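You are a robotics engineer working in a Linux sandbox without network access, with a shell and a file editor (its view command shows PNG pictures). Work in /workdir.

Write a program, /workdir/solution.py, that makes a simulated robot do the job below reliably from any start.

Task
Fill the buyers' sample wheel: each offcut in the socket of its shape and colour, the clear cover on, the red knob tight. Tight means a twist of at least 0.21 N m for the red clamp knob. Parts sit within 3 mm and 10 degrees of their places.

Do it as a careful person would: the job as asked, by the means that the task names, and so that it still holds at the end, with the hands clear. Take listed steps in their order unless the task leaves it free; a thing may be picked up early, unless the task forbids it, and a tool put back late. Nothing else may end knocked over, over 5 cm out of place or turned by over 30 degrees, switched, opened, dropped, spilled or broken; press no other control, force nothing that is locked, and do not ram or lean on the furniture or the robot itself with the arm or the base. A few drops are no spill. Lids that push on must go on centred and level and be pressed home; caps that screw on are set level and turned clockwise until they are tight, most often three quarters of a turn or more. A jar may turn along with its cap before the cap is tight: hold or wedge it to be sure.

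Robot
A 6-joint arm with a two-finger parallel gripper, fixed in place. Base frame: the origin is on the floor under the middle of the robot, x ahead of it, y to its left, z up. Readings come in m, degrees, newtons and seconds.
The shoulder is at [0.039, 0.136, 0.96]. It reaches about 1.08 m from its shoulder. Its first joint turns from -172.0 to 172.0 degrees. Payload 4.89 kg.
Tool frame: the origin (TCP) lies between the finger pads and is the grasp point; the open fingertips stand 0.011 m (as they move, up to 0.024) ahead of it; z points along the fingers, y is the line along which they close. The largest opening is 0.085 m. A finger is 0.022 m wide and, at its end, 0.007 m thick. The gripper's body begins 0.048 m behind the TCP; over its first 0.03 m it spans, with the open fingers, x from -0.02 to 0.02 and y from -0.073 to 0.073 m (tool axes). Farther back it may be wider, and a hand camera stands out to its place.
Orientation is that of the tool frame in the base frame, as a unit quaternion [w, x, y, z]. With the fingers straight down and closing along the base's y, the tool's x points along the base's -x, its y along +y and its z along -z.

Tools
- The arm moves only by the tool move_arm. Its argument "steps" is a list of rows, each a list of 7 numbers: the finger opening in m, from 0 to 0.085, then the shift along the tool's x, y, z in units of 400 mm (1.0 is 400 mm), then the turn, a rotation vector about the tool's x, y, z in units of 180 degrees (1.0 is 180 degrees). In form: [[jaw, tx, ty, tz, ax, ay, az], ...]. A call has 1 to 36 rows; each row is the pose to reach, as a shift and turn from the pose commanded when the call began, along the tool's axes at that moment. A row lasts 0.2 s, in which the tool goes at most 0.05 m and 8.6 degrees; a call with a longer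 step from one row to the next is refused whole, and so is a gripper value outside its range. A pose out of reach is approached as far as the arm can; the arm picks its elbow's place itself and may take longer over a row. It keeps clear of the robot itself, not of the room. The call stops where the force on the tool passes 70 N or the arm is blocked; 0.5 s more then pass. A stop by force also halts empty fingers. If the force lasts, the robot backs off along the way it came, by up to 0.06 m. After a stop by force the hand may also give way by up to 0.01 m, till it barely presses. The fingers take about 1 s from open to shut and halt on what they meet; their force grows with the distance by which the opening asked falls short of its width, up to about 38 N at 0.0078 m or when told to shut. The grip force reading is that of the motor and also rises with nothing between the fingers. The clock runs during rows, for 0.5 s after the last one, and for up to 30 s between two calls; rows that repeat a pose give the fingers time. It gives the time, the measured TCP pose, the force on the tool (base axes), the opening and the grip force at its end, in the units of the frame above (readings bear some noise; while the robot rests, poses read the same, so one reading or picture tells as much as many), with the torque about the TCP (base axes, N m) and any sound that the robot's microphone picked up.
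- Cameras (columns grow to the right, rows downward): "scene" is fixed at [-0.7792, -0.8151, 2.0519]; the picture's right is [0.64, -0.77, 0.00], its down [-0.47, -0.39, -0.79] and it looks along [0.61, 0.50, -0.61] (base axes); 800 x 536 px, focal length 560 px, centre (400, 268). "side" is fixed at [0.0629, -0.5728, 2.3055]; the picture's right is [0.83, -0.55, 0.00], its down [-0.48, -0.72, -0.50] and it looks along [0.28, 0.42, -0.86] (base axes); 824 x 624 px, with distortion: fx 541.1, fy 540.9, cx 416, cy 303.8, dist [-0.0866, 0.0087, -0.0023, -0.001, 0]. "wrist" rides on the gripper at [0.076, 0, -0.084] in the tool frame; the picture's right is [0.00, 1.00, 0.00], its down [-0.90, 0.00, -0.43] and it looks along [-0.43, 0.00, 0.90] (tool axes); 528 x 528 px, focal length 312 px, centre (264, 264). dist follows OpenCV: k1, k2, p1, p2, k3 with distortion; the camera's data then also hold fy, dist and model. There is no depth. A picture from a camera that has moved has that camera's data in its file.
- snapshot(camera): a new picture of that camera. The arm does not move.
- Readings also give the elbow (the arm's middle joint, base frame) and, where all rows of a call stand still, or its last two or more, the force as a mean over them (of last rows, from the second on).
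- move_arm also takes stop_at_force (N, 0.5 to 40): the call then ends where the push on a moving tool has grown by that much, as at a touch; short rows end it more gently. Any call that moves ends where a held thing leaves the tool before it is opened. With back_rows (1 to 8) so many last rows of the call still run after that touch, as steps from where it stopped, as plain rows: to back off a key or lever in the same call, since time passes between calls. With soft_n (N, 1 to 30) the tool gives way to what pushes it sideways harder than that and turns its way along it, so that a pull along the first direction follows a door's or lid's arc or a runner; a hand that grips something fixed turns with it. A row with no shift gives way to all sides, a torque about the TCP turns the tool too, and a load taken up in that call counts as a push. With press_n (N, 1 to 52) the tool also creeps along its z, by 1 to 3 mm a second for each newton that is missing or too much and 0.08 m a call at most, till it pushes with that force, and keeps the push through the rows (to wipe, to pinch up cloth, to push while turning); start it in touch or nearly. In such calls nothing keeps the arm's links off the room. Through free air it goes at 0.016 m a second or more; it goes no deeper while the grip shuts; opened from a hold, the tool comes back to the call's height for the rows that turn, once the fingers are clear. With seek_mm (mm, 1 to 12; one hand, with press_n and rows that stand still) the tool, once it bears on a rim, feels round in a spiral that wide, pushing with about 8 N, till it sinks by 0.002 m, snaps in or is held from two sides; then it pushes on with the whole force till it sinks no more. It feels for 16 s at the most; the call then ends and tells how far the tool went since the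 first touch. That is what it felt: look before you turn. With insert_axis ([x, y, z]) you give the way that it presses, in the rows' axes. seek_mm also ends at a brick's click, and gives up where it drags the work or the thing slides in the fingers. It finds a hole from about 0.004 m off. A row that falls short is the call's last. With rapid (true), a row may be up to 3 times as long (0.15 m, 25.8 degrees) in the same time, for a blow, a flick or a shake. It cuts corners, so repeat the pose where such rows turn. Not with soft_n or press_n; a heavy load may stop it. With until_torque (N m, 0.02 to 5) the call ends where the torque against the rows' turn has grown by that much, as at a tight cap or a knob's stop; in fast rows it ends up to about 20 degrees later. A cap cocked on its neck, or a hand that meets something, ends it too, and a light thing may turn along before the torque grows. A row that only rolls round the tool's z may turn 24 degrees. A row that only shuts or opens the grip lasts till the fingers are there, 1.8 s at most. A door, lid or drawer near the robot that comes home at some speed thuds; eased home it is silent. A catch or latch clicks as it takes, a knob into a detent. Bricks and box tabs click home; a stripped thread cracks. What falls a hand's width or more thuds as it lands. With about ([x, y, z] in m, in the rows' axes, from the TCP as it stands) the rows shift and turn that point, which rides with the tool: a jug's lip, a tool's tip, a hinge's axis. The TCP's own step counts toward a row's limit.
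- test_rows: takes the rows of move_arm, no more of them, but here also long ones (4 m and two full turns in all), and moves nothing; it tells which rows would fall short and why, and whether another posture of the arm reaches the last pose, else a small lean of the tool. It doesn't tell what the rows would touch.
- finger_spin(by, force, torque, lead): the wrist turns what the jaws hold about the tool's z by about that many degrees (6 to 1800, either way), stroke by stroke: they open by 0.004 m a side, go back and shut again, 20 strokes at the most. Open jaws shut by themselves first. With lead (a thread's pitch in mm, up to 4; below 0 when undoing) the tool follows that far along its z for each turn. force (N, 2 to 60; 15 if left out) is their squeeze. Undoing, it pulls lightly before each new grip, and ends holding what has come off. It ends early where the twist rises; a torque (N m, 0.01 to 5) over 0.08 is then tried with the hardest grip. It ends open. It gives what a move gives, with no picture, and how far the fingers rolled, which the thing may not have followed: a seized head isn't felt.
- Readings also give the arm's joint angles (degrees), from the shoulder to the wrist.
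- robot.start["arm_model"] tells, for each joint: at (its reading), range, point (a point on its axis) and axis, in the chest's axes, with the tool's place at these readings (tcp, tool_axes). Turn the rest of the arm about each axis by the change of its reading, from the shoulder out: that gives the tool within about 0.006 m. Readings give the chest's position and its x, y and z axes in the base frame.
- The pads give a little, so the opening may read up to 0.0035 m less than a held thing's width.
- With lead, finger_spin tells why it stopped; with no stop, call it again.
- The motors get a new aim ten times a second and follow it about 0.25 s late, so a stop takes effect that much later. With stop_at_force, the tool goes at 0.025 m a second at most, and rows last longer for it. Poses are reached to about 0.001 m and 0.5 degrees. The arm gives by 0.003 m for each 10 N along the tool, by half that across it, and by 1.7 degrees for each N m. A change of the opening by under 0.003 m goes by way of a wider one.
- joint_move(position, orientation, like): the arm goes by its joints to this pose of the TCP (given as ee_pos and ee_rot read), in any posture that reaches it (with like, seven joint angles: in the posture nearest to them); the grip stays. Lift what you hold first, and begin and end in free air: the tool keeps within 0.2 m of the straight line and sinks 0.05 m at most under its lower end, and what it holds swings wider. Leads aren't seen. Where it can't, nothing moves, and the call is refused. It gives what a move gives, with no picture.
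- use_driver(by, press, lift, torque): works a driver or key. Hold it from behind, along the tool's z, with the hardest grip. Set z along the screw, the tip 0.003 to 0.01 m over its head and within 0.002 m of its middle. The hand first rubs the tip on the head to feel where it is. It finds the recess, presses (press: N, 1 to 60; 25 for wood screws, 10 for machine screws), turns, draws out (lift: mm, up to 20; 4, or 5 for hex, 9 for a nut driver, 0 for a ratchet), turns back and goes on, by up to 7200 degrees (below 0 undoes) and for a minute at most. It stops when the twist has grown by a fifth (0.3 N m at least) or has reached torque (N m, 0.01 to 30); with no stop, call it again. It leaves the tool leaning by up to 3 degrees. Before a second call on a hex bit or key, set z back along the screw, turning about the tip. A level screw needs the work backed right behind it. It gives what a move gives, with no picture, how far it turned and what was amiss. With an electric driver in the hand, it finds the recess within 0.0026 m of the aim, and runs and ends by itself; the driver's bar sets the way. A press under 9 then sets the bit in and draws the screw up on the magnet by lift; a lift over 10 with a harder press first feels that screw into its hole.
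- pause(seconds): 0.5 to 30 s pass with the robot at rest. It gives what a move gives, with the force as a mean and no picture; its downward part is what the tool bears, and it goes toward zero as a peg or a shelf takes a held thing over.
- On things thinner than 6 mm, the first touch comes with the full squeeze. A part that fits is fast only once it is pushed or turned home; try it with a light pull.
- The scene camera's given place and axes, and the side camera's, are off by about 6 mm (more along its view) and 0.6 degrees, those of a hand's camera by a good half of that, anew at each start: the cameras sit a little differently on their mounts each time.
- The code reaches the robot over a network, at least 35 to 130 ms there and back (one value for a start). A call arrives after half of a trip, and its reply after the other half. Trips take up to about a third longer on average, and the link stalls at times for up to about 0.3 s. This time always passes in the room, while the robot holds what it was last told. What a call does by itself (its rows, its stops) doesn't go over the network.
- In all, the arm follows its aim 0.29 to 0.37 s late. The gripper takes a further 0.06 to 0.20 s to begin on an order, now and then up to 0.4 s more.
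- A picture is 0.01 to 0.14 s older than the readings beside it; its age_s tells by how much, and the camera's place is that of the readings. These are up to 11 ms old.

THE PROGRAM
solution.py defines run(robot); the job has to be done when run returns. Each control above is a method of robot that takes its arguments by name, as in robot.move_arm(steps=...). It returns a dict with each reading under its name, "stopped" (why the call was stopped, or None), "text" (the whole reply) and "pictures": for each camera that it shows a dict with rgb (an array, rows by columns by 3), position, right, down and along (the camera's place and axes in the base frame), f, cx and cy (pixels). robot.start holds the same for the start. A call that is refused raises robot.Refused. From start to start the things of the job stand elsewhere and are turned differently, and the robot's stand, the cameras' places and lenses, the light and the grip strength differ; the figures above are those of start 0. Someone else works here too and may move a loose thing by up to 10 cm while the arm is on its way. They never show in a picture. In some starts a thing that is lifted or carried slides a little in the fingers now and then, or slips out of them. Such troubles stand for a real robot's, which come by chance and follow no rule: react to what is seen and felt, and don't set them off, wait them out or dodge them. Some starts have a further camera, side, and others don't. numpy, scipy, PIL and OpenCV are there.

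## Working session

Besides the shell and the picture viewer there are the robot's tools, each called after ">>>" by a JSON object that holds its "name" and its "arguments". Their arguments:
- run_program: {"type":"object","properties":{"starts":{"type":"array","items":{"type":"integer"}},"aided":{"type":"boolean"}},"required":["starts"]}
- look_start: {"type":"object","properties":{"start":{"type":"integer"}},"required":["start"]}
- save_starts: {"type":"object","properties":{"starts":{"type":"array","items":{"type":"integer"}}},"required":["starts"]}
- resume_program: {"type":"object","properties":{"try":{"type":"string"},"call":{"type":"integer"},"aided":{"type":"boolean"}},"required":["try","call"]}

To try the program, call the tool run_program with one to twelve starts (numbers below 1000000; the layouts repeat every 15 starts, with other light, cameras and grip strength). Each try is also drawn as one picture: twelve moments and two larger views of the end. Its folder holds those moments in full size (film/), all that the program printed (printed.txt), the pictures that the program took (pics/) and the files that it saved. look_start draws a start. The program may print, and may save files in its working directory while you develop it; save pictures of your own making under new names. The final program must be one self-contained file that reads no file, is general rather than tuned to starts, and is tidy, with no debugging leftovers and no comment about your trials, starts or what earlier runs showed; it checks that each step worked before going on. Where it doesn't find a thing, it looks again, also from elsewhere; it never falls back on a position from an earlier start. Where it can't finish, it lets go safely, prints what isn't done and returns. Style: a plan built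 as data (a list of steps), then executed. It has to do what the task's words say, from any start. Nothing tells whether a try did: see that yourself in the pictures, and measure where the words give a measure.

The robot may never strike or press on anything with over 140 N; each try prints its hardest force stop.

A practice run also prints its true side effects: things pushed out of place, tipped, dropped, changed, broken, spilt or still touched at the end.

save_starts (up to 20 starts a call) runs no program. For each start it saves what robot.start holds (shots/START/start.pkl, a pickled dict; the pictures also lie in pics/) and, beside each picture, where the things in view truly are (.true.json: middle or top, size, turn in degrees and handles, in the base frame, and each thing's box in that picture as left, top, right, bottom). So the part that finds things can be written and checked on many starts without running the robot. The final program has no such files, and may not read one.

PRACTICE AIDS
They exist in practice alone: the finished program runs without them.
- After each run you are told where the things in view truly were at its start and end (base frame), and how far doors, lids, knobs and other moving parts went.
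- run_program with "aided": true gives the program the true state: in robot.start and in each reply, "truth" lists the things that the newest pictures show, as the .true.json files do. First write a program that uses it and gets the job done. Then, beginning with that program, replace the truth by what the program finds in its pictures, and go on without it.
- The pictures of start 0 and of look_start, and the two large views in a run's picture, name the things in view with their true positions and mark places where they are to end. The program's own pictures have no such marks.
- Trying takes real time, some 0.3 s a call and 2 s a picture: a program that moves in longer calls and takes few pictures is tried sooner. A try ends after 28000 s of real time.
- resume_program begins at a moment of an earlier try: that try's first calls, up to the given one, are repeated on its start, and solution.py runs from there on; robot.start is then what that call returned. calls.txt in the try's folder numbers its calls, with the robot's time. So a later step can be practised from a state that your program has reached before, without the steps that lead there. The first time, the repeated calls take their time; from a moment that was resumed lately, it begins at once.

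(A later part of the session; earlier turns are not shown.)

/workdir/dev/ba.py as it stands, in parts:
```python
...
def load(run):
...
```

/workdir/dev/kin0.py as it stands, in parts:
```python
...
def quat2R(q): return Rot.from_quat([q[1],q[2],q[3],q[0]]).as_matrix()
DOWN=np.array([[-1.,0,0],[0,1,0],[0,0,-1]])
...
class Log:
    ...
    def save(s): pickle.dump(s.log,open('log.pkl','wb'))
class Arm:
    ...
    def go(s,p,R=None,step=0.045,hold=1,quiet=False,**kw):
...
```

View /workdir/v/a.png

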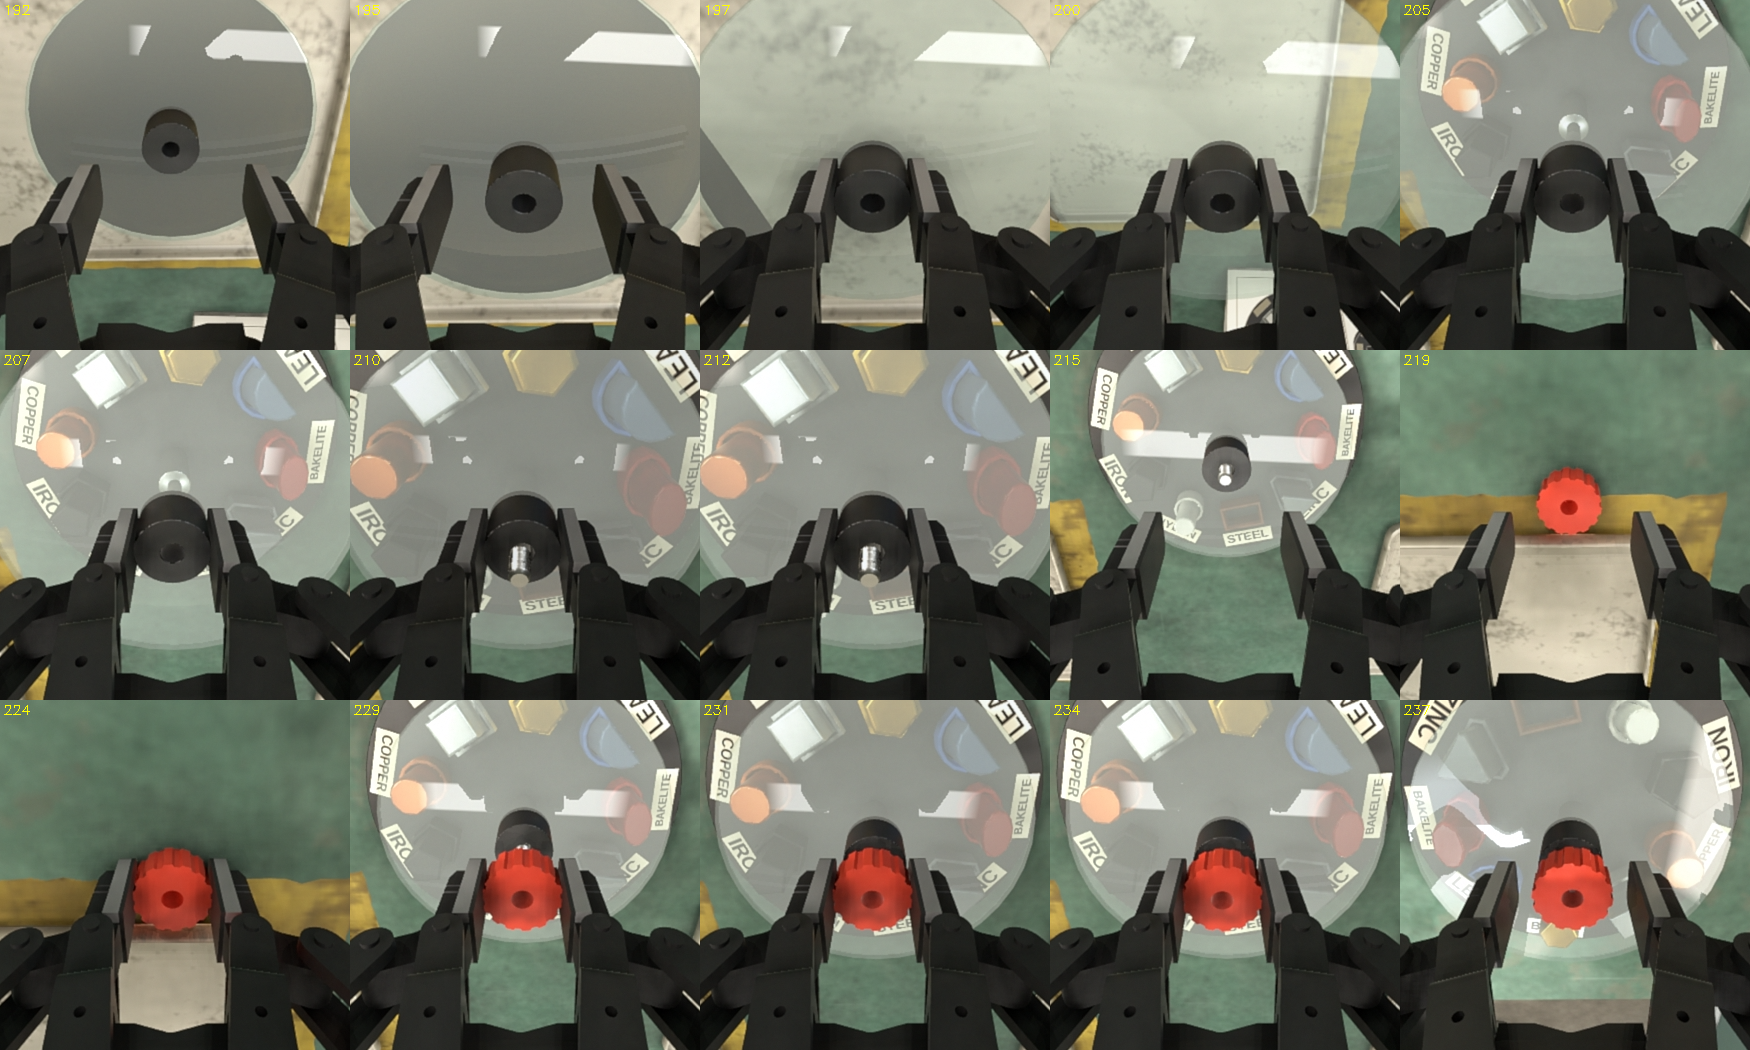

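```bash
cd /workdir
cat > dev/t3.py <<'EOF'
from ba import *
L=pickle.load(open('runs/004_start13/log.pkl','rb'))
V=load('runs/004_start13')
t=np.mean([v['tR'].T@(v['p']-v['tp']) for v in V],0); Rc=Rot.from_matrix([v['tR'].T@v['R'] for v in V]).mean().as_matrix()
print(t*1e3, np.std([v['tR'].T@(v['p']-v['tp']) for v in V],0)*1e3)
p=np.array(L[0][2]['ee_pos']); R=quat2R(L[0][2]['ee_rot']); i=0; prev=None
for n,k,r,_ in L[1:75]:
    if n=='move_arm':
        row=np.array(k['steps'][-1]); p=p+R@row[1:4]*0.4; R=R@Rot.from_rotvec(row[4:]*np.pi).as_matrix()
        if r['stopped']: p=np.array(r['ee_pos']);R=quat2R(r['ee_rot'])
        print('move',np.round(row[1:4]*400,1),len(k['steps']),(np.array(r['ee_pos'])-p)*1e3,Rot.from_matrix(quat2R(r['ee_rot'])@R.T).as_rotvec(degrees=True),'STOP' if r['stopped'] else '') if n=='x' else 0
        d=row[1:4]*400; st=r['stopped']
    else:
        v=V[i];i+=1; tR=v['R']@Rc.T; tp=v['p']-tR@t
        print(np.round(d,1),'cam-cmd',(tp-p)*1e3,Rot.from_matrix(tR@R.T).as_rotvec(degrees=True),'ee-cam',(v['tp']-tp)*1e3,'STOP' if st else '')
EOF
python3 dev/t3.py
```

```text
[ 77.106   0.147 -85.74 ] [0.22  0.22  0.168]
[0.9 1.4 1.5] cam-cmd [ 0.489 -0.024  1.746] [0.011 0.011 0.005] ee-cam [ 0.011 -0.276  0.155] 
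[-1.   0.7 38.4] cam-cmd [-0.941 -0.737  0.319] [ 0.018  0.031 -0.014] ee-cam [ 0.241 -0.063  0.283] 
[0. 0. 0.] cam-cmd [-0.949 -0.66   0.512] [ 0.003  0.037 -0.014] ee-cam [ 0.149 -0.04   0.19 ] 
[ -1.3   0.4 -99.2] cam-cmd [-0.449  0.84  -0.288] [-0.     0.037 -0.009] ee-cam [ 0.049  0.16  -0.11 ] 
[ 0.1 -2.2  0.3] cam-cmd [-1.652  0.456  0.722] [ 0.014  0.029 -0.02 ] ee-cam [-0.062 -0.147 -0.121] 
[-0.3  0.9 26.7] cam-cmd [-0.526 -0.045  0.163] [-0.021 -0.008 -0.03 ] ee-cam [ 0.526  0.045 -0.163] STOP
[0 0 0] cam-cmd [-0.076 -0.001  0.421] [ 0.007 -0.071 -0.016] ee-cam [ 0.076  0.001 -0.421] STOP
[ -1.8  -0.7 -77.5] cam-cmd [-1.043  1.493  1.556] [ 0.005 -0.096  0.003] ee-cam [ 0.038 -0.023  0.044] 
[-0.5 -0.3 -0.3] cam-cmd [-0.184  0.74  -1.69 ] [-0.152 -0.063  0.135] ee-cam [ 0.084  0.051 -0.303] 
[ 0.7  0.9 37.7] cam-cmd [-1.019  1.192 -0.995] [-0.132 -0.073  0.13 ] ee-cam [0.173 0.126 0.1  ] 
[0. 0. 0.] cam-cmd [-1.114  1.212 -0.9  ] [-0.116 -0.077  0.127] ee-cam [0.268 0.107 0.005] 
[ -1.   -0.3 -96.9] cam-cmd [ 0.217 -0.141 -0.499] [-0.143 -0.06   0.127] ee-cam [ 0.295  0.547 -0.093] 
[ 0.4 -0.3 -1.9] cam-cmd [ 0.094  1.749 -1.223] [-0.08  -0.108 -0.198] ee-cam [-0.209 -0.348  0.192] 
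[-0.4 -0.  27.7] cam-cmd [ 0.114  0.207 -0.107] [0.074 0.109 0.033] ee-cam [-0.114 -0.207  0.107] STOP
[ -0.7   0.  -74.9] cam-cmd [-1.029  0.609 -1.805] [0.079 0.111 0.05 ] ee-cam [ 0.4   -0.334  0.005] 
[-0.7 -0.2 -0.5] cam-cmd [ 1.173  0.986 -0.768] [-0.039  0.326  0.058] ee-cam [ 0.221 -0.035 -0.12 ] 
[ 0.   0.3 38.5] cam-cmd [ 0.148  0.096 -0.059] [-0.03   0.321  0.069] ee-cam [-0.283 -0.064  0.172] 
[0. 0. 0.] cam-cmd [0.174 0.066 0.059] [-0.05   0.304  0.068] ee-cam [-0.309 -0.033  0.153] 
[ -0.9   0.7 -92.9] cam-cmd [-0.529 -0.681 -0.496] [-0.027  0.344  0.049] ee-cam [-0.053 -0.042  0.202] 
[ 0.1  1.1 -1. ] cam-cmd [ 1.049  0.447 -0.095] [0.072 0.133 0.055] ee-cam [ 0.038 -0.389  0.028] 
[ 0.4 -0.4 26.8] cam-cmd [ 0.134 -0.003 -0.149] [ 0.049  0.029 -0.005] ee-cam [-0.134  0.003  0.149] STOP
[ -1.5   0.2 -74.9] cam-cmd [-0.809 -0.749  1.34 ] [-0.001  0.02  -0.013] ee-cam [ 0.348 -0.211  0.163] 
[ 0.2  0.7 -0.3] cam-cmd [ 0.969 -0.316 -0.461] [ 0.144 -0.204  0.23 ] ee-cam [ 0.158 -0.246  0.317] 
[ 0.7 -0.2 38.9] cam-cmd [ 0.024 -0.313  0.536] [ 0.15  -0.204  0.234] ee-cam [-0.342 -0.16   0.017] 
[0. 0. 0.] cam-cmd [ 0.035 -0.422  0.646] [ 0.147 -0.212  0.23 ] ee-cam [-0.354 -0.05   0.007] 
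[ -1.8   0.2 -93.2] cam-cmd [ 0.343 -2.341  0.633] [ 0.148 -0.196  0.226] ee-cam [0.469 0.454 0.127] 
[ 0.5  0.3 -1.5] cam-cmd [ 0.811  0.787 -1.01 ] [ 0.193 -0.224  0.032] ee-cam [ 0.1   -0.174 -0.255] 
```

```bash
cd /workdir; cat > solution.py <<'EOF'
import sys; sys.path.insert(0,'/workdir/dev')
from kin0 import *
def run(robot):
    robot=Log(robot); a=Arm(robot)
    try:
        a.go([0.6,-0.2,0.90],DOWN,quiet=True)
        def mv(d,n=1,hold=1,**k):
            d=np.array(d)/400
            rows=[[0.085,*(d*i/n),0,0,0] for i in range(1,n+1)]; rows+=[rows[-1]]*hold
            robot.move_arm(steps=rows,**k)
        for rep in range(6): mv([0,0,0])
        for rep in range(8): mv([0.2,0,0])
        for rep in range(8): mv([-0.5,0,0])
        for rep in range(8): mv([0,1.5*(-1)**rep,0])
        for rep in range(8): mv([0,0,3])
        for rep in range(8): mv([0,0,20*(-1)**rep])
        for rep in range(8): mv([0,0,20*(-1)**rep],4,0,stop_at_force=6)
        for rep in range(8): mv([0,0,-3],1,0,stop_at_force=6)
        for rep in range(3): robot.pause(seconds=3)
    finally: robot.save()
EOF
cat > dev/t3.py <<'EOF'
from ba import *
import glob
np.set_printoptions(precision=1)
L=pickle.load(open(sorted(glob.glob('runs/*'))[-1]+'/log.pkl','rb'))
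p=np.array(L[0][2]['ee_pos']); R=quat2R(L[0][2]['ee_rot']); out=[]
for n,k,r,_ in L[1:]:
    row=np.array(k['steps'][-1]) if n=='move_arm' else np.zeros(7)
    p=p+R@row[1:4]*0.4; R=R@Rot.from_rotvec(row[4:]*np.pi).as_matrix()
    out.append('%s%s'%(np.round(row[1:4]*400,1),(np.array(r['ee_pos'])-p)*1e3))
for i in range(0,len(out),4): print(' | '.join(out[i:i+4]))
EOF
```

```text
(no output)
```

>>> {"name": "run_program", "arguments": {"starts": [13], "aided": true}}

```text
start 13: the program ran to its end; ended at 88 s after 66 calls; force stops 0; side effects: none; picture: runs/006_start13/film.png
truly, at the start (base frame, m): sample wheel middle [0.54, -0.337, 0.786], turned -98.0 degrees; brass hexagon middle [0.734, -0.161, 0.764], turned -111.0 degrees; aluminium square middle [0.472, -0.04, 0.76], turned -120.0 degrees; copper round middle [0.561, 0.04, 0.76], turned 39.0 degrees; cast iron pentagon middle [0.783, -0.433, 0.76], turned -51.0 degrees; nylon rod middle [0.773, -0.149, 0.764], turned -158.0 degrees; rusty steel flat middle [0.982, -0.077, 0.76], turned -50.0 degrees; zinc triangle middle [0.539, -0.136, 0.76], turned 41.0 degrees; bakelite oval middle [0.668, -0.027, 0.764], turned -135.0 degrees; lead half round middle [0.641, 0.122, 0.76], turned 140.0 degrees; clear cover disc middle [0.751, -0.595, 0.756], turned -89.0 degrees; red clamp knob middle [0.6, -0.554, 0.749], turned 154.0 degrees
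truly, at the end (base frame, m): sample wheel middle [0.54, -0.337, 0.786], turned -98.0 degrees; brass hexagon middle [0.734, -0.161, 0.764], turned -111.0 degrees; aluminium square middle [0.472, -0.04, 0.76], turned -120.0 degrees; copper round middle [0.561, 0.04, 0.76], turned 39.0 degrees; cast iron pentagon middle [0.783, -0.433, 0.76], turned -51.0 degrees; nylon rod middle [0.773, -0.149, 0.764], turned -158.0 degrees; rusty steel flat middle [0.982, -0.077, 0.76], turned -50.0 degrees; zinc triangle middle [0.539, -0.136, 0.76], turned 41.0 degrees; bakelite oval middle [0.668, -0.027, 0.764], turned -135.0 degrees; lead half round middle [0.641, 0.122, 0.76], turned 140.0 degrees; clear cover disc middle [0.751, -0.595, 0.756], turned -89.0 degrees; red clamp knob middle [0.6, -0.554, 0.749], turned 154.0 degrees; offcut tray middle [0.73, -0.07, 0.746], turned -90.0 degrees
```

```bash
cd /workdir; python3 dev/t3.py
```

```text
[-315.2  165.4  151.7][-0.2 -0.2  0.2] | [0. 0. 0.][-0.3 -0.1  0.4] | [0. 0. 0.][-0.3 -0.1  0.4] | [0. 0. 0.][-0.3 -0.1  0.4]
[0. 0. 0.][-0.3 -0.1  0.4] | [0. 0. 0.][-0.3 -0.1  0.4] | [0. 0. 0.][-0.3 -0.1  0.4] | [0.2 0.  0. ][-0.1 -0.1  0.4]
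[0.2 0.  0. ][ 0.1 -0.1  0.4] | [0.2 0.  0. ][-0.5  0.4  0.2] | [0.2 0.  0. ][-0.3  0.4  0.3] | [0.2 0.  0. ][-0.1  0.4  0.3]
[0.2 0.  0. ][0.1 0.4 0.3] | [0.2 0.  0. ][0.3 0.4 0.3] | [0.2 0.  0. ][0.5 0.4 0.3] | [-0.5  0.   0. ][-0.   0.4  0.3]
[-0.5  0.   0. ][-0.5  0.4  0.3] | [-0.5  0.   0. ][-0.1 -0.1  0.6] | [-0.5  0.   0. ][ 0.2 -0.4  0.5] | [-0.5  0.   0. ][ 0.   0.6 -0.6]
[-0.5  0.   0. ][ 0.5  0.4 -0.5] | [-0.5  0.   0. ][0.  0.3 0.5] | [-0.5  0.   0. ][0.4 0.  0.6] | [0.  1.5 0. ][ 0.2  0.1 -0.4]
[ 0.  -1.5  0. ][ 0.6  0.  -0.2] | [0.  1.5 0. ][0.1 0.1 0. ] | [ 0.  -1.5  0. ][ 0.6  0.3 -0.1] | [0.  1.5 0. ][ 0.2  0.1 -0.1]
[ 0.  -1.5  0. ][0.7 0.3 0. ] | [0.  1.5 0. ][ 0.1  0.  -0.3] | [ 0.  -1.5  0. ][ 0.  -0.4  0. ] | [0. 0. 3.][ 0.4  0.7 -0.8]
[0. 0. 3.][ 0.3  0.6 -0.8] | [0. 0. 3.][0.5 0.8 0.1] | [0. 0. 3.][0.4 1.  0. ] | [0. 0. 3.][0.6 0.8 0. ]
[0. 0. 3.][ 0.1 -0.4 -0.1] | [0. 0. 3.][ 0.3 -0.3  0. ] | [0. 0. 3.][ 0.2 -0.2  0.1] | [ 0.  0. 20.][ 0.4 -0.2  0.3]
[  0.   0. -20.][-0.2 -0.3 -0.1] | [ 0.  0. 20.][ 0.3  0.7 -0.5] | [  0.   0. -20.][ 0.  -0.2 -0.4] | [ 0.  0. 20.][-0.7  0.2 -0.1]
[  0.   0. -20.][ 0.  -0.1 -0.4] | [ 0.  0. 20.][-1.2 -0.4 -1.3] | [  0.   0. -20.][-0.8  0.6 -0.6] | [ 0.  0. 20.][-0.1  0.3 -0.2]
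[  0.   0. -20.][-0.1  0.7  0.3] | [ 0.  0. 20.][0.7 0.1 1.4] | [  0.   0. -20.][ 0.2 -0.5  0.7] | [ 0.  0. 20.][0.8 0.1 0.8]
[  0.   0. -20.][0.4 0.2 0.7] | [ 0.  0. 20.][0.5 0.3 0. ] | [  0.   0. -20.][0.3 0.3 0.3] | [ 0.  0. -3.][0.4 0.5 0.5]
[ 0.  0. -3.][0.3 0.4 0.4] | [ 0.  0. -3.][0.3 0.3 0.4] | [ 0.  0. -3.][0.6 0.4 0.6] | [ 0.  0. -3.][0.5 0.5 0.1]
[ 0.  0. -3.][-0.3  0.7 -0.3] | [ 0.  0. -3.][-0.3  0.7 -0.3] | [ 0.  0. -3.][-0.2  0.9  0.1] | [0. 0. 0.][-0.2  0.9  0.1]
[0. 0. 0.][-0.2  0.9  0.1] | [0. 0. 0.][-0.2  0.9  0.1]
```

```bash
cd /workdir
mkdir -p dev/parts; cat > dev/parts/10_head.py <<'EOF'
"""Fill the buyers' sample wheel: nine offcuts, the clear cover, the red clamp knob.

The wrist camera surveys the bench and is calibrated on the wheel's labels. Every part is then
located by fitting its model to the pictures, gripped with as little lean as reach and room
allow, checked in the hand, and lowered into its place under force control.
Lengths are in metres, angles in degrees, poses are 4 x 4 matrices in the base frame.
"""
from dataclasses import dataclass, field

import cv2
import numpy as np
from scipy.optimize import linear_sum_assignment
from scipy.spatial.transform import Rotation


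class Trouble(Exception):
    """A step did not work out; the text says what was seen or felt."""


class Slipped(Trouble):
    """The part is no longer between the fingers."""


# ---------------------------------------------------------------------------- poses

def shift(x=0.0, y=0.0, z=0.0):
    pose = np.eye(4)
    pose[:3, 3] = x, y, z
    return pose


def turn(x=0.0, y=0.0, z=0.0):
    """A rotation given as a rotation vector in degrees."""
    pose = np.eye(4)
    pose[:3, :3] = cv2.Rodrigues(np.radians([x, y, z]))[0]
    return pose


def pose_of(position, axes):
    pose = shift(*position)
    pose[:3, :3] = axes
    return pose


def inverse(pose):
    return pose_of(-pose[:3, :3].T @ pose[:3, 3], pose[:3, :3].T)


def apply(pose, points):
    return np.asarray(points) @ pose[:3, :3].T + pose[:3, 3]


def rotation_vector(pose):
    return Rotation.from_matrix(pose[:3, :3]).as_rotvec(degrees=True)


def heading(vector):
    return np.degrees(np.arctan2(vector[1], vector[0]))


def wrap(angle, period=360.0):
    return (angle + period / 2) % period - period / 2


def tilt(pose):
    """Angle between a pose's z axis and the vertical."""
    return np.degrees(np.arccos(np.clip(pose[2, 2], -1, 1)))


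def apart(a, b):
    """Horizontal distance between two poses."""
    return np.hypot(*(a[:2, 3] - b[:2, 3]))


def norm(vectors):
    return np.sqrt((np.asarray(vectors) ** 2).sum(-1))


def unit(vectors):
    return vectors / np.maximum(norm(vectors), 1e-12)[..., None]


def circle(radius, count):
    angles = np.radians(90 + np.arange(count) * 360 / count)
    return radius * np.c_[np.cos(angles), np.sin(angles)]


def rectangle(width, depth):
    return np.array([[1, 1], [-1, 1], [-1, -1], [1, -1]]) * [width / 2, depth / 2]


def at_height(outline, z):
    return np.c_[outline, np.full(len(outline), z)]


EOF
cat > dev/parts/30_arm.py <<'EOF'
# ---------------------------------------------------------------------------- the arm

DOWN = turn(y=180)                      # fingers straight down, closing along the base's y
ARM_BASE = np.array([0.06, 0.0, 0.96])  # where the first two joint axes meet
UPPER_ARM, FOREARM, WRIST_OFFSET, WRIST_LINK, HAND_LENGTH = 0.425, 0.392, 0.134, 0.1, 0.242
LOWEST_JOINTS = np.array([-165, -85, 14, -60, 25, -171])
HIGHEST_JOINTS = np.array([165, 105, 158, 265, 155, 171])
OPEN = 0.085
NOMINAL_CAMERA = shift(0.077, 0, -0.0857) @ turn(y=-25.5) @ turn(z=90)


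def wrist_chain(tool):
    """Joint angles (elbow up) for a tool pose, and the centres of wrist and elbow."""
    along = tool[:3, 2]
    wrist = tool[:3, 3] - HAND_LENGTH * along - ARM_BASE
    q1 = np.arctan2(wrist[1], wrist[0]) - np.arcsin(min(1, WRIST_OFFSET / np.hypot(*wrist[:2])))
    ahead, left = np.array([np.cos(q1), np.sin(q1), 0]), np.array([-np.sin(q1), np.cos(q1), 0])
    link = unit(np.cross(along, left))
    inner = wrist - WRIST_LINK * link
    out, up = inner @ ahead, inner[2]
    bend = (out ** 2 + up ** 2 - UPPER_ARM ** 2 - FOREARM ** 2) / (2 * UPPER_ARM * FOREARM)
    q3 = np.arccos(np.clip(bend, -1, 1))
    q2 = np.arctan2(out, up) - np.arctan2(FOREARM * np.sin(q3), UPPER_ARM + FOREARM * np.cos(q3))
    q4 = q2 + q3 + np.arctan2(link[2], link @ ahead)
    q5 = np.arccos(-along @ left)
    zero = np.cross(link, along)
    q6 = np.arctan2(np.cross(zero, tool[:3, 1]) @ along, zero @ tool[:3, 1])
    forearm_end = inner - (WRIST_OFFSET - 0.007) * left
    elbow = UPPER_ARM * (np.sin(q2) * ahead + [0, 0, np.cos(q2)])
    centres = np.array([wrist, inner, forearm_end, elbow]) + ARM_BASE
    return np.degrees([q1, q2, q3, q4, q5, q6]), centres


def reachable(tool, slack=0.0):
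    joints = wrist_chain(tool)[0]
    return bool(np.all(joints > LOWEST_JOINTS - slack) and np.all(joints < HIGHEST_JOINTS + slack))


def fingertips_ahead(opening):
    """How far the fingertips stand ahead of the TCP; they swing on links of 57 mm."""
    return 0.024 - 0.057 + np.sqrt(0.057 ** 2 - (opening / 2 - 0.006) ** 2)


def lattice(xs, ys, zs, radius):
    return np.array([[x, y, z, radius] for x in xs for y in ys for z in zs])


def hand_spheres(opening):
    """The gripper and its camera as spheres (x, y, z, radius) in the tool frame."""
    tip, pad = fingertips_ahead(opening), opening / 2
    sides = np.array([-1, 1])
    return np.vstack([
        lattice([-0.0085, 0, 0.0085], sides * (pad + 0.0037), tip - np.array([0.003, 0.009, 0.015]), 0.0037),
        lattice([-0.006, 0.006], sides * (pad + 0.006), tip - np.array([0.023, 0.032]), 0.0065),
        lattice([-0.007, 0.007], sides * (pad + 0.012), [tip - 0.046], 0.012),
        lattice([-0.006, 0.006], sides * (pad + 0.021), [tip - 0.056], 0.013),
        lattice([0], np.linspace(-1, 1, 5) * (0.04 + pad / 3), [-0.068], 0.022),
        lattice([0], sides * 0.04, [-0.095], 0.025),
        lattice([0], [0], [-0.11, -0.15, -0.19], 0.045),
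        lattice([0.082], sides * 0.01, [-0.097], 0.028),
        lattice([0.055], [0], [-0.125], 0.022)])


def arm_spheres(tool):
    wrist, inner, forearm_end, elbow = wrist_chain(tool)[1]
    centres = [wrist, inner, (inner + forearm_end) / 2, *np.linspace(forearm_end, elbow, 6)]
    return np.c_[centres, np.full(len(centres), 0.062)]


def placed(pose, spheres):
    return np.c_[apply(pose, spheres[:, :3]), spheres[:, 3]]


def lean_and_spin(tool):
    """A tool pose as position, lean away from straight down, and spin within the wrist's range."""
    axis = np.cross([0, 0, -1], tool[:3, 2])
    lean = unit(axis) * np.degrees(np.arctan2(norm(axis), -tool[2, 2]))
    spin = heading((turn(*-lean) @ tool)[:3, 1]) - 90
    joints = wrist_chain(tool)[0]
    around = joints[0] - joints[5]
    return np.r_[tool[:3, 3], lean, around + wrap(spin - around)]


def between(start, goal, step):
    """Poses from start (left out) to goal along a straight line, each one row apart."""
    a, b = lean_and_spin(start), lean_and_spin(goal)
    turning = norm(b[3:6] - a[3:6]) + abs(b[6] - a[6])
    count = int(max(1, np.ceil(norm(b[:3] - a[:3]) / step), np.ceil(turning / 7.5)))
    return [shift(*v[:3]) @ turn(*v[3:6]) @ turn(z=v[6]) @ DOWN for v in np.linspace(a, b, count + 1)[1:]]


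def camera_pose(picture):
    axes = np.c_[picture["right"], picture["down"], picture["along"]]
    return pose_of(picture["position"], Rotation.from_matrix(axes).as_matrix())


class Arm:
    """Moves the tool through poses and keeps its latest readings."""

    def __init__(self, robot):
        self.robot = robot
        self.jaw = OPEN
        self.mount = np.eye(4)          # true camera pose relative to the reported one
        self.camera_samples = []
        self.read(robot.start)

    def read(self, reply):
        w, x, y, z = reply["ee_rot"]
        self.measured = pose_of(reply["ee_pos"], Rotation.from_quat([x, y, z, w]).as_matrix())
        self.tool = self.measured
        self.opening = reply["grip_width"]
        self.reply = reply
        return reply["stopped"]

    def call(self, control, **arguments):
        try:
            return self.read(getattr(self.robot, control)(**arguments))
        except self.robot.Refused as refusal:
            raise Trouble(f"{control} was refused: {refusal}") from None

    def follow(self, poses, **options):
        """Run through the poses; returns why the arm stopped early, if it did."""
        for first in range(0, len(poses), 36):
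            steps = [inverse(self.tool) @ pose for pose in poses[first:first + 36]]
            rows = [[self.jaw, *map(float, step[:3, 3] / 0.4), *map(float, rotation_vector(step) / 180)]
                    for step in steps]
            if stopped := self.call("move_arm", steps=rows, **options):
                return stopped
        return None

    def line(self, goal, step=0.025, **options):
        return self.follow(between(self.tool, goal, step), **options)

    def set_jaw(self, opening):
        self.jaw = float(np.clip(opening, 0, OPEN))
        self.follow([self.tool])

    def snapshot(self):
        """A wrist picture. Its camera pose is steadier than the TCP reading and refines it."""
        picture = self.robot.snapshot(camera="wrist")["pictures"]["wrist"]
        reported = camera_pose(picture)
        self.camera_samples.append(inverse(self.measured) @ reported)
        samples = np.array(self.camera_samples)
        in_tool = pose_of(samples[:, :3, 3].mean(0), Rotation.from_matrix(samples[:, :3, :3]).mean().as_matrix())
        self.tool = reported @ inverse(in_tool)
        return View(picture, reported, self)


EOF
cat > dev/collect.py <<'EOF'
class View:
    def __init__(s,*a): pass
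import pickle,sys,time
sys.path.insert(0,'/workdir/dev')
from kin0 import Log
def aim(point,dist,spin,lean,out):
    R=turn(z=out)@turn(y=-lean)@turn(z=spin-out)@DOWN
    cam=R@NOMINAL_CAMERA
    return shift(*(np.array(point)-dist*cam[:3,2]-cam[:3,3]))@R
def run(robot):
    robot=Log(robot); a=Arm(robot)
    T={t['name'].split()[0]:t for t in robot.start['truth']}
    def go(g,tag):
        assert reachable(g,3),(tag,wrist_chain(g)[0])
        s=a.line(g,0.045)
        if s or 'out of reach' in a.reply['text']: print(tag,s,a.reply['text'])
        if tag: a.snapshot(); robot.log[-1][1]['tag']=tag
    def over(r,az,z,spin,lean):
        R=turn(z=az)@turn(y=-lean)@turn(z=spin)@DOWN
        c=np.array([0.06+r*np.cos(np.radians(az)),r*np.sin(np.radians(az)),z])
        return shift(*(c-(R@NOMINAL_CAMERA)[:3,3]))@R
    try:
        for az in (-52,-31,-10,11): go(over(0.47,az,1.13,0,0),'survey')
        go(over(0.6,11,1.15,-90,10),None)
        for az in (11,-10,-31,-52): go(over(0.82,az,1.14,-172,27),'survey')
        for e in robot.log:
            for t in e[2].get('truth',[]): T[t['name'].split()[0] if 'tray' not in t['name'] and 'leaflet' not in t['name'] else t['name']]=t
        W=np.array(T['sample']['centre']); W[2]=0.752; out=heading(W-ARM_BASE)
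        go(over(0.6,out,1.1,-150,10),None)
        for spin in (-165,-90,0,90):
            R0=turn(z=out+spin)
            for lean in (0,10,20,30):
                g=aim(W+apply(R0,[0.035,0,0]),0.25,out+spin,lean+(12 if spin==-165 else 0),out)
                if reachable(g): break
            go(g,'calib')
        for n,t in sorted(T.items(),key=lambda e:e[1]['centre'][1]):
            if n=='sample' or ' ' in n: continue
            C=np.array(t['centre']); C[2]=t['foot_top_z'][1]; out=heading(C-ARM_BASE)
            spin0=np.random.uniform(-50,50)
            for spin,lean in [(spin0,0),(spin0/2,12),(-165,20),(-165,30),(-165,37),(-165,44)]:
                R=turn(z=out)@turn(y=-lean)@turn(z=spin)@DOWN
                g=shift(*(C+[0,0,0.085]))@R
                if reachable(g) and reachable(shift(0,0,-0.045)@g): break
            else: print('no view',n); continue
            if a.tool[2,3]<0.86: go(shift(0,0,0.05)@a.tool,None)
            go(g,'far '+n); go(shift(0,0,-0.045)@g,'near '+n); go(g,None)
    finally: robot.save()
EOF
cat dev/parts/10_head.py dev/parts/30_arm.py dev/collect.py > solution.py
cat > dev/t4.py <<'EOF'
exec(open('/workdir/solution.py').read())
np.set_printoptions(precision=1,suppress=True)
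def over(r,az,z,spin,lean):
    R=turn(z=az)@turn(y=-lean)@turn(z=spin)@DOWN
    c=np.array([0.06+r*np.cos(np.radians(az)),r*np.sin(np.radians(az)),z])
    return shift(*(c-(R@NOMINAL_CAMERA)[:3,3]))@R
for g in (over(0.47,11,1.13,0,0),over(0.82,11,1.14,-172,27),over(0.82,11,1.14,-150,27),over(0.82,11,1.14,172,27)): print(wrist_chain(g)[0],g[:3,3]*1e3,(g@NOMINAL_CAMERA)[:3,2])
print(NOMINAL_CAMERA.round(3).tolist())
EOF
python3 dev/t4.py
```

```text
[ -3.2   6.8  97.4 104.1  90.  -14.2] [ 597.   104.4 1044.3] [ 0.4  0.1 -0.9]
[ -1.2  29.4  80.  135.9  95.5 161.1] [ 838.5  140.4 1029. ] [ 0.  -0.1 -1. ]
[ -3.4  30.4  77.7 134.4  96.5 137.1] [ 852.1  114.8 1033.4] [ 0.1 -0.2 -1. ]
[  0.6  29.4  80.  136.   94.7 178.7] [ 834.4  161.4 1029. ] [ 0.   0.1 -1. ]
[[0.0, -0.903, -0.431, 0.077], [1.0, 0.0, 0.0, 0.0], [0.0, -0.431, 0.903, -0.086], [0.0, 0.0, 0.0, 1.0]]
```

>>> {"name": "run_program", "arguments": {"starts": [15,16,17,18,19,20,21,22], "aided": true}}

```text
start 15: the program crashed; ended at 48 s after 32 calls; force stops 0; side effects: none; picture: runs/007_start15/film.png
truly, at the start (base frame, m): sample wheel middle [0.859, -0.336, 0.786], turned -82.0 degrees; brass hexagon middle [0.841, 0.005, 0.764], turned -147.0 degrees; aluminium square middle [0.765, -0.095, 0.764], turned -158.0 degrees; copper round middle [0.655, -0.149, 0.76], turned -42.0 degrees; cast iron pentagon middle [0.963, -0.164, 0.76], turned -77.0 degrees; nylon rod middle [0.85, -0.162, 0.764], turned 145.0 degrees; rusty steel flat middle [0.918, -0.051, 0.764], turned -65.0 degrees; zinc triangle middle [0.562, -0.155, 0.76], turned 1.0 degrees; bakelite oval middle [1.02, 0.015, 0.76], turned 114.0 degrees; lead half round middle [0.79, 0.035, 0.764], turned 15.0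 degrees; clear cover disc middle [0.851, -0.65, 0.756], turned -20.0 degrees; red clamp knob middle [0.684, -0.501, 0.749], turned -59.0 degrees
truly, at the end (base frame, m): sample wheel middle [0.859, -0.336, 0.786], turned -82.0 degrees; brass hexagon middle [0.841, 0.005, 0.764], turned -147.0 degrees; aluminium square middle [0.765, -0.095, 0.764], turned -158.0 degrees; copper round middle [0.655, -0.149, 0.76], turned -42.0 degrees; cast iron pentagon middle [0.963, -0.164, 0.76], turned -77.0 degrees; nylon rod middle [0.85, -0.162, 0.764], turned 145.0 degrees; rusty steel flat middle [0.918, -0.051, 0.764], turned -65.0 degrees; zinc triangle middle [0.562, -0.155, 0.76], turned 1.0 degrees; bakelite oval middle [1.02, 0.015, 0.76], turned 114.0 degrees; lead half round middle [0.79, 0.035, 0.764], turned 15.0 degrees; clear cover disc middle [0.851, -0.65, 0.756], turned -20.0 degrees; red clamp knob middle [0.684, -0.501, 0.749], turned -59.0 degrees; cover tray middle [0.846, -0.654, 0.746], turned -86.0 degrees; sample wheel leaflet middle [1.093, -0.361, 0.873], turned -90.0 degrees
Traceback (most recent call last):
  File "solution.py", line 288, in run
    if a.tool[2,3]<0.86: go(shift(0,0,0.05)@a.tool,None)
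                         ~~^^^^^^^^^^^^^^^^^^^^^^^^^^^^^
  File "solution.py", line 257, in go
    assert reachable(g,3),(tag,wrist_chain(g)[0])
           ~~~~~~~~~^^^^^
AssertionError: (None, array([-47.93273957,  77.53034907,  10.80497564, 117.99792919,
        94.11928867, 157.54686856]))

start 16: the program ran to its end; ended at 111 s after 84 calls; force stops 0; side effects: none; picture: runs/007_start16/film.png
truly, at the start (base frame, m): sample wheel middle [0.9, -0.271, 0.786], turned -94.0 degrees; brass hexagon middle [1.057, 0.043, 0.76], turned -113.0 degrees; aluminium square middle [0.635, 0.089, 0.76], turned 79.0 degrees; copper round middle [0.958, -0.122, 0.76], turned 72.0 degrees; cast iron pentagon middle [0.707, -0.21, 0.76], turned 128.0 degrees; nylon rod middle [0.739, 0.086, 0.76], turned -151.0 degrees; rusty steel flat middle [0.812, -0.043, 0.764], turned -16.0 degrees; zinc triangle middle [0.875, -0.016, 0.764], turned -44.0 degrees; bakelite oval middle [0.905, -0.119, 0.76], turned -144.0 degrees; lead half round middle [0.69, -0.028, 0.76], turned -75.0 degrees; clear cover disc middle [0.894, -0.499, 0.756], turned -90.0 degrees; red clamp knob middle [0.747, -0.46, 0.749], turned -19.0 degrees
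truly, at the end (base frame, m): sample wheel middle [0.9, -0.271, 0.786], turned -94.0 degrees; brass hexagon middle [1.057, 0.043, 0.76], turned -113.0 degrees; aluminium square middle [0.635, 0.089, 0.76], turned 79.0 degrees; copper round middle [0.958, -0.122, 0.76], turned 72.0 degrees; cast iron pentagon middle [0.707, -0.21, 0.76], turned 128.0 degrees; nylon rod middle [0.739, 0.086, 0.76], turned -151.0 degrees; rusty steel flat middle [0.812, -0.043, 0.764], turned -16.0 degrees; zinc triangle middle [0.875, -0.016, 0.764], turned -44.0 degrees; bakelite oval middle [0.905, -0.119, 0.76], turned -144.0 degrees; lead half round middle [0.69, -0.028, 0.76], turned -75.0 degrees; clear cover disc middle [0.894, -0.499, 0.756], turned -90.0 degrees; red clamp knob middle [0.747, -0.46, 0.749], turned -19.0 degrees; offcut tray middle [0.88, 0.03, 0.746], turned -90.0 degrees

start 17: the program ran to its end; ended at 88 s after 83 calls; force stops 0; side effects: none; picture: runs/007_start17/film.png
truly, at the start (base frame, m): sample wheel middle [0.785, -0.268, 0.786], turned -90.0 degrees; brass hexagon middle [0.873, 0.137, 0.76], turned 139.0 degrees; aluminium square middle [0.944, -0.206, 0.76], turned 164.0 degrees; copper round middle [0.968, 0.059, 0.76], turned 138.0 degrees; cast iron pentagon middle [0.625, -0.289, 0.76], turned -27.0 degrees; nylon rod middle [0.779, -0.087, 0.764], turned -162.0 degrees; rusty steel flat middle [0.607, -0.209, 0.76], turned -38.0 degrees; zinc triangle middle [0.709, -0.015, 0.764], turned 71.0 degrees; bakelite oval middle [0.545, -0.089, 0.76], turned -38.0 degrees; lead half round middle [0.606, 0.061, 0.76], turned -106.0 degrees; clear cover disc middle [0.801, -0.596, 0.756], turned -74.0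 degrees; red clamp knob middle [0.512, -0.381, 0.749], turned 112.0 degrees
truly, at the end (base frame, m): sample wheel middle [0.785, -0.268, 0.786], turned -90.0 degrees; brass hexagon middle [0.873, 0.137, 0.76], turned 139.0 degrees; aluminium square middle [0.944, -0.206, 0.76], turned 164.0 degrees; copper round middle [0.968, 0.059, 0.76], turned 138.0 degrees; cast iron pentagon middle [0.625, -0.289, 0.76], turned -27.0 degrees; nylon rod middle [0.779, -0.087, 0.764], turned -162.0 degrees; rusty steel flat middle [0.607, -0.209, 0.76], turned -38.0 degrees; zinc triangle middle [0.709, -0.015, 0.764], turned 71.0 degrees; bakelite oval middle [0.545, -0.089, 0.76], turned -38.0 degrees; lead half round middle [0.606, 0.061, 0.76], turned -106.0 degrees; clear cover disc middle [0.801, -0.596, 0.756], turned -74.0 degrees; red clamp knob middle [0.512, -0.381, 0.749], turned 112.0 degrees; offcut tray middle [0.78, -0.02, 0.746], turned -90.0 degrees; wound stator middle [0.993, 0.15, 0.456], turned -90.0 degrees

start 18: the program ran to its end; ended at 90 s after 83 calls; force stops 0; side effects: none; picture: runs/007_start18/film.png
truly, at the start (base frame, m): sample wheel middle [0.702, -0.27, 0.786], turned -89.0 degrees; brass hexagon middle [0.674, 0.186, 0.76], turned 3.0 degrees; aluminium square middle [0.932, 0.022, 0.76], turned 28.0 degrees; copper round middle [0.692, -0.056, 0.764], turned 105.0 degrees; cast iron pentagon middle [0.498, -0.1, 0.76], turned 17.0 degrees; nylon rod middle [0.88, -0.014, 0.76], turned -59.0 degrees; rusty steel flat middle [0.615, -0.104, 0.76], turned 177.0 degrees; zinc triangle middle [0.663, 0.06, 0.764], turned 107.0 degrees; bakelite oval middle [0.497, 0.079, 0.76], turned 172.0 degrees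; lead half round middle [0.566, 0.087, 0.76], turned 141.0 degrees; clear cover disc middle [0.744, -0.496, 0.756], turned -92.0 degrees; red clamp knob middle [0.539, -0.647, 0.749], turned 86.0 degrees
truly, at the end (base frame, m): sample wheel middle [0.702, -0.27, 0.786], turned -89.0 degrees; brass hexagon middle [0.674, 0.186, 0.76], turned 3.0 degrees; aluminium square middle [0.932, 0.022, 0.76], turned 28.0 degrees; copper round middle [0.692, -0.056, 0.764], turned 105.0 degrees; cast iron pentagon middle [0.498, -0.1, 0.76], turned 17.0 degrees; nylon rod middle [0.88, -0.014, 0.76], turned -59.0 degrees; rusty steel flat middle [0.615, -0.104, 0.76], turned 177.0 degrees; zinc triangle middle [0.663, 0.06, 0.764], turned 107.0 degrees; bakelite oval middle [0.497, 0.079, 0.76], turned 172.0 degrees; lead half round middle [0.566, 0.087, 0.76], turned 141.0 degrees; clear cover disc middle [0.744, -0.496, 0.756], turned -92.0 degrees; red clamp knob middle [0.539, -0.647, 0.749], turned 86.0 degrees; offcut tray middle [0.73, 0.03, 0.746], turned -90.0 degrees

start 19: the program ran to its end; ended at 98 s after 83 calls; force stops 0; side effects: none; picture: runs/007_start19/film.png
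truly, at the start (base frame, m): sample wheel middle [0.787, -0.273, 0.786], turned -91.0 degrees; brass hexagon middle [0.959, 0.149, 0.76], turned 107.0 degrees; aluminium square middle [0.906, -0.006, 0.764], turned 105.0 degrees; copper round middle [0.675, 0.056, 0.76], turned -141.0 degrees; cast iron pentagon middle [0.93, -0.236, 0.76], turned 177.0 degrees; nylon rod middle [0.966, -0.163, 0.76], turned -58.0 degrees; rusty steel flat middle [0.978, -0.034, 0.76], turned -73.0 degrees; zinc triangle middle [0.977, 0.03, 0.76], turned 162.0 degrees; bakelite oval middle [0.91, 0.143, 0.76], turned 68.0 degrees; lead half round middle [0.602, -0.092, 0.76], turned -82.0 degrees; clear cover disc middle [0.852, -0.602, 0.756], turned -78.0 degrees; red clamp knob middle [0.687, -0.63, 0.749], turned -161.0 degrees
truly, at the end (base frame, m): sample wheel middle [0.787, -0.273, 0.786], turned -91.0 degrees; brass hexagon middle [0.959, 0.149, 0.76], turned 107.0 degrees; aluminium square middle [0.906, -0.006, 0.764], turned 105.0 degrees; copper round middle [0.675, 0.056, 0.76], turned -141.0 degrees; cast iron pentagon middle [0.93, -0.236, 0.76], turned 177.0 degrees; nylon rod middle [0.966, -0.163, 0.76], turned -58.0 degrees; rusty steel flat middle [0.978, -0.034, 0.76], turned -73.0 degrees; zinc triangle middle [0.977, 0.03, 0.76], turned 162.0 degrees; bakelite oval middle [0.91, 0.143, 0.76], turned 68.0 degrees; clear cover disc middle [0.852, -0.602, 0.756], turned -78.0 degrees; red clamp knob middle [0.687, -0.63, 0.749], turned -161.0 degrees; offcut tray middle [0.83, -0.02, 0.746], turned -90.0 degrees; wound stator middle [1.043, 0.15, 0.456], turned -90.0 degrees

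start 20: the program ran to its end; ended at 91 s after 83 calls; force stops 0; side effects: none; picture: runs/007_start20/film.png
truly, at the start (base frame, m): sample wheel middle [0.668, -0.271, 0.786], turned -5.0 degrees; brass hexagon middle [0.833, -0.223, 0.76], turned 120.0 degrees; aluminium square middle [0.623, -0.102, 0.76], turned 171.0 degrees; copper round middle [0.731, -0.088, 0.764], turned 115.0 degrees; cast iron pentagon middle [0.883, 0.142, 0.76], turned -65.0 degrees; nylon rod middle [0.88, -0.174, 0.76], turned -179.0 degrees; rusty steel flat middle [0.601, 0.046, 0.76], turned 167.0 degrees; zinc triangle middle [0.782, -0.001, 0.764], turned -128.0 degrees; bakelite oval middle [0.813, 0.05, 0.764], turned 171.0 degrees; lead half round middle [0.839, -0.398, 0.76], turned 17.0 degrees; clear cover disc middle [0.781, -0.536, 0.756], turned -94.0 degrees; red clamp knob middle [0.645, -0.746, 0.749], turned 127.0 degrees
truly, at the end (base frame, m): sample wheel middle [0.668, -0.271, 0.786], turned -5.0 degrees; brass hexagon middle [0.833, -0.223, 0.76], turned 120.0 degrees; aluminium square middle [0.623, -0.102, 0.76], turned 171.0 degrees; copper round middle [0.731, -0.088, 0.764], turned 115.0 degrees; cast iron pentagon middle [0.883, 0.142, 0.76], turned -65.0 degrees; nylon rod middle [0.88, -0.174, 0.76], turned -179.0 degrees; rusty steel flat middle [0.601, 0.046, 0.76], turned 167.0 degrees; zinc triangle middle [0.782, -0.001, 0.764], turned -128.0 degrees; bakelite oval middle [0.813, 0.05, 0.764], turned 171.0 degrees; lead half round middle [0.839, -0.398, 0.76], turned 17.0 degrees; clear cover disc middle [0.781, -0.536, 0.756], turned -94.0 degrees; red clamp knob middle [0.645, -0.746, 0.749], turned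 127.0 degrees; offcut tray middle [0.78, -0.02, 0.746], turned -90.0 degrees; wound stator middle [0.993, 0.15, 0.456], turned -90.0 degrees; sample wheel leaflet middle [1.056, -0.263, 0.873], turned -90.0 degrees

start 21: the program crashed; ended at 44 s after 31 calls; force stops 0; side effects: none; picture: runs/007_start21/film.png
truly, at the start (base frame, m): sample wheel middle [0.729, -0.294, 0.786], turned -89.0 degrees; brass hexagon middle [0.566, -0.371, 0.76], turned 107.0 degrees; aluminium square middle [0.642, -0.074, 0.764], turned 168.0 degrees; copper round middle [0.639, -0.031, 0.764], turned -34.0 degrees; cast iron pentagon middle [0.564, 0.058, 0.76], turned -177.0 degrees; nylon rod middle [0.829, 0.168, 0.76], turned -121.0 degrees; rusty steel flat middle [0.788, -0.02, 0.764], turned -7.0 degrees; zinc triangle middle [0.69, -0.009, 0.764], turned 50.0 degrees; bakelite oval middle [0.939, -0.042, 0.76], turned -85.0 degrees; lead half round middle [0.791, -0.159, 0.76], turned -15.0 degrees; clear cover disc middle [0.753, -0.586, 0.756], turned -89.0 degrees; red clamp knob middle [0.58, -0.459, 0.749], turned 137.0 degrees
truly, at the end (base frame, m): sample wheel middle [0.729, -0.294, 0.786], turned -89.0 degrees; brass hexagon middle [0.566, -0.371, 0.76], turned 107.0 degrees; aluminium square middle [0.642, -0.074, 0.764], turned 168.0 degrees; copper round middle [0.639, -0.031, 0.764], turned -34.0 degrees; cast iron pentagon middle [0.564, 0.058, 0.76], turned -177.0 degrees; nylon rod middle [0.829, 0.168, 0.76], turned -121.0 degrees; rusty steel flat middle [0.788, -0.02, 0.764], turned -7.0 degrees; zinc triangle middle [0.69, -0.009, 0.764], turned 50.0 degrees; bakelite oval middle [0.939, -0.042, 0.76],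 turned -85.0 degrees; lead half round middle [0.791, -0.159, 0.76], turned -15.0 degrees; clear cover disc middle [0.753, -0.586, 0.756], turned -89.0 degrees; red clamp knob middle [0.58, -0.459, 0.749], turned 137.0 degrees; cover tray middle [0.739, -0.612, 0.746], turned -89.0 degrees; sample wheel leaflet middle [1.002, -0.302, 0.873], turned -92.0 degrees
Traceback (most recent call last):
  File "solution.py", line 288, in run
    if a.tool[2,3]<0.86: go(shift(0,0,0.05)@a.tool,None)
                         ~~^^^^^^^^^^^^^^^^^^^^^^^^^^^^^
  File "solution.py", line 257, in go
    assert reachable(g,3),(tag,wrist_chain(g)[0])
           ~~~~~~~~~^^^^^
AssertionError: (None, array([-48.58496321,  76.97464337,   0.        ,  76.94417214,
        90.11047913,  17.74620604]))

start 22: the program crashed; ended at 44 s after 31 calls; force stops 0; side effects: none; picture: runs/007_start22/film.png
truly, at the start (base frame, m): sample wheel middle [0.77, -0.245, 0.786], turned -90.0 degrees; brass hexagon middle [0.962, 0.048, 0.76], turned 105.0 degrees; aluminium square middle [0.901, 0.176, 0.76], turned 177.0 degrees; copper round middle [0.573, -0.153, 0.76], turned -93.0 degrees; cast iron pentagon middle [0.616, -0.287, 0.76], turned 11.0 degrees; nylon rod middle [0.651, 0.077, 0.76], turned -117.0 degrees; rusty steel flat middle [0.908, -0.161, 0.76], turned 144.0 degrees; zinc triangle middle [0.631, -0.138, 0.76], turned 87.0 degrees; bakelite oval middle [0.702, 0.08, 0.764], turned 138.0 degrees; lead half round middle [0.708, -0.019, 0.764], turned -30.0 degrees; clear cover disc middle [0.791, -0.527, 0.756], turned -167.0 degrees; red clamp knob middle [0.614, -0.363, 0.749], turned -156.0 degrees; offcut tray middle [0.78, 0.03, 0.746],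 turned -90.0 degrees
truly, at the end (base frame, m): sample wheel middle [0.77, -0.245, 0.786], turned -90.0 degrees; brass hexagon middle [0.962, 0.048, 0.76], turned 105.0 degrees; aluminium square middle [0.901, 0.176, 0.76], turned 177.0 degrees; copper round middle [0.573, -0.153, 0.76], turned -93.0 degrees; cast iron pentagon middle [0.616, -0.287, 0.76], turned 11.0 degrees; nylon rod middle [0.651, 0.077, 0.76], turned -117.0 degrees; rusty steel flat middle [0.908, -0.161, 0.76], turned 144.0 degrees; zinc triangle middle [0.631, -0.138, 0.76], turned 87.0 degrees; bakelite oval middle [0.702, 0.08, 0.764], turned 138.0 degrees; lead half round middle [0.708, -0.019, 0.764], turned -30.0 degrees; clear cover disc middle [0.791, -0.527, 0.756], turned -167.0 degrees; red clamp knob middle [0.614, -0.363, 0.749], turned -156.0 degrees; cover tray middle [0.792, -0.54, 0.746], turned -79.0 degrees; sample wheel leaflet middle [1.062, -0.254, 0.873], turned -92.0 degrees
Traceback (most recent call last):
  File "solution.py", line 288, in run
    if a.tool[2,3]<0.86: go(shift(0,0,0.05)@a.tool,None)
                         ~~^^^^^^^^^^^^^^^^^^^^^^^^^^^^^
  File "solution.py", line 257, in go
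    assert reachable(g,3),(tag,wrist_chain(g)[0])
           ~~~~~~~~~^^^^^
AssertionError: (None, array([-44.22167842,  71.76558121,  10.44042966,  82.17906529,
        89.74527163,   3.16832355]))
```

```bash
cd /workdir; sed -i 's/if a.tool\[2,3\]<0.86: go(shift(0,0,0.05)@a.tool,None)/if a.tool[2,3]<0.86: go(shift(-0.03,0.02,0.04)@a.tool,None)/' dev/collect.py; cat dev/parts/10_head.py dev/parts/30_arm.py dev/collect.py > solution.py
```

```text
(no output)
```

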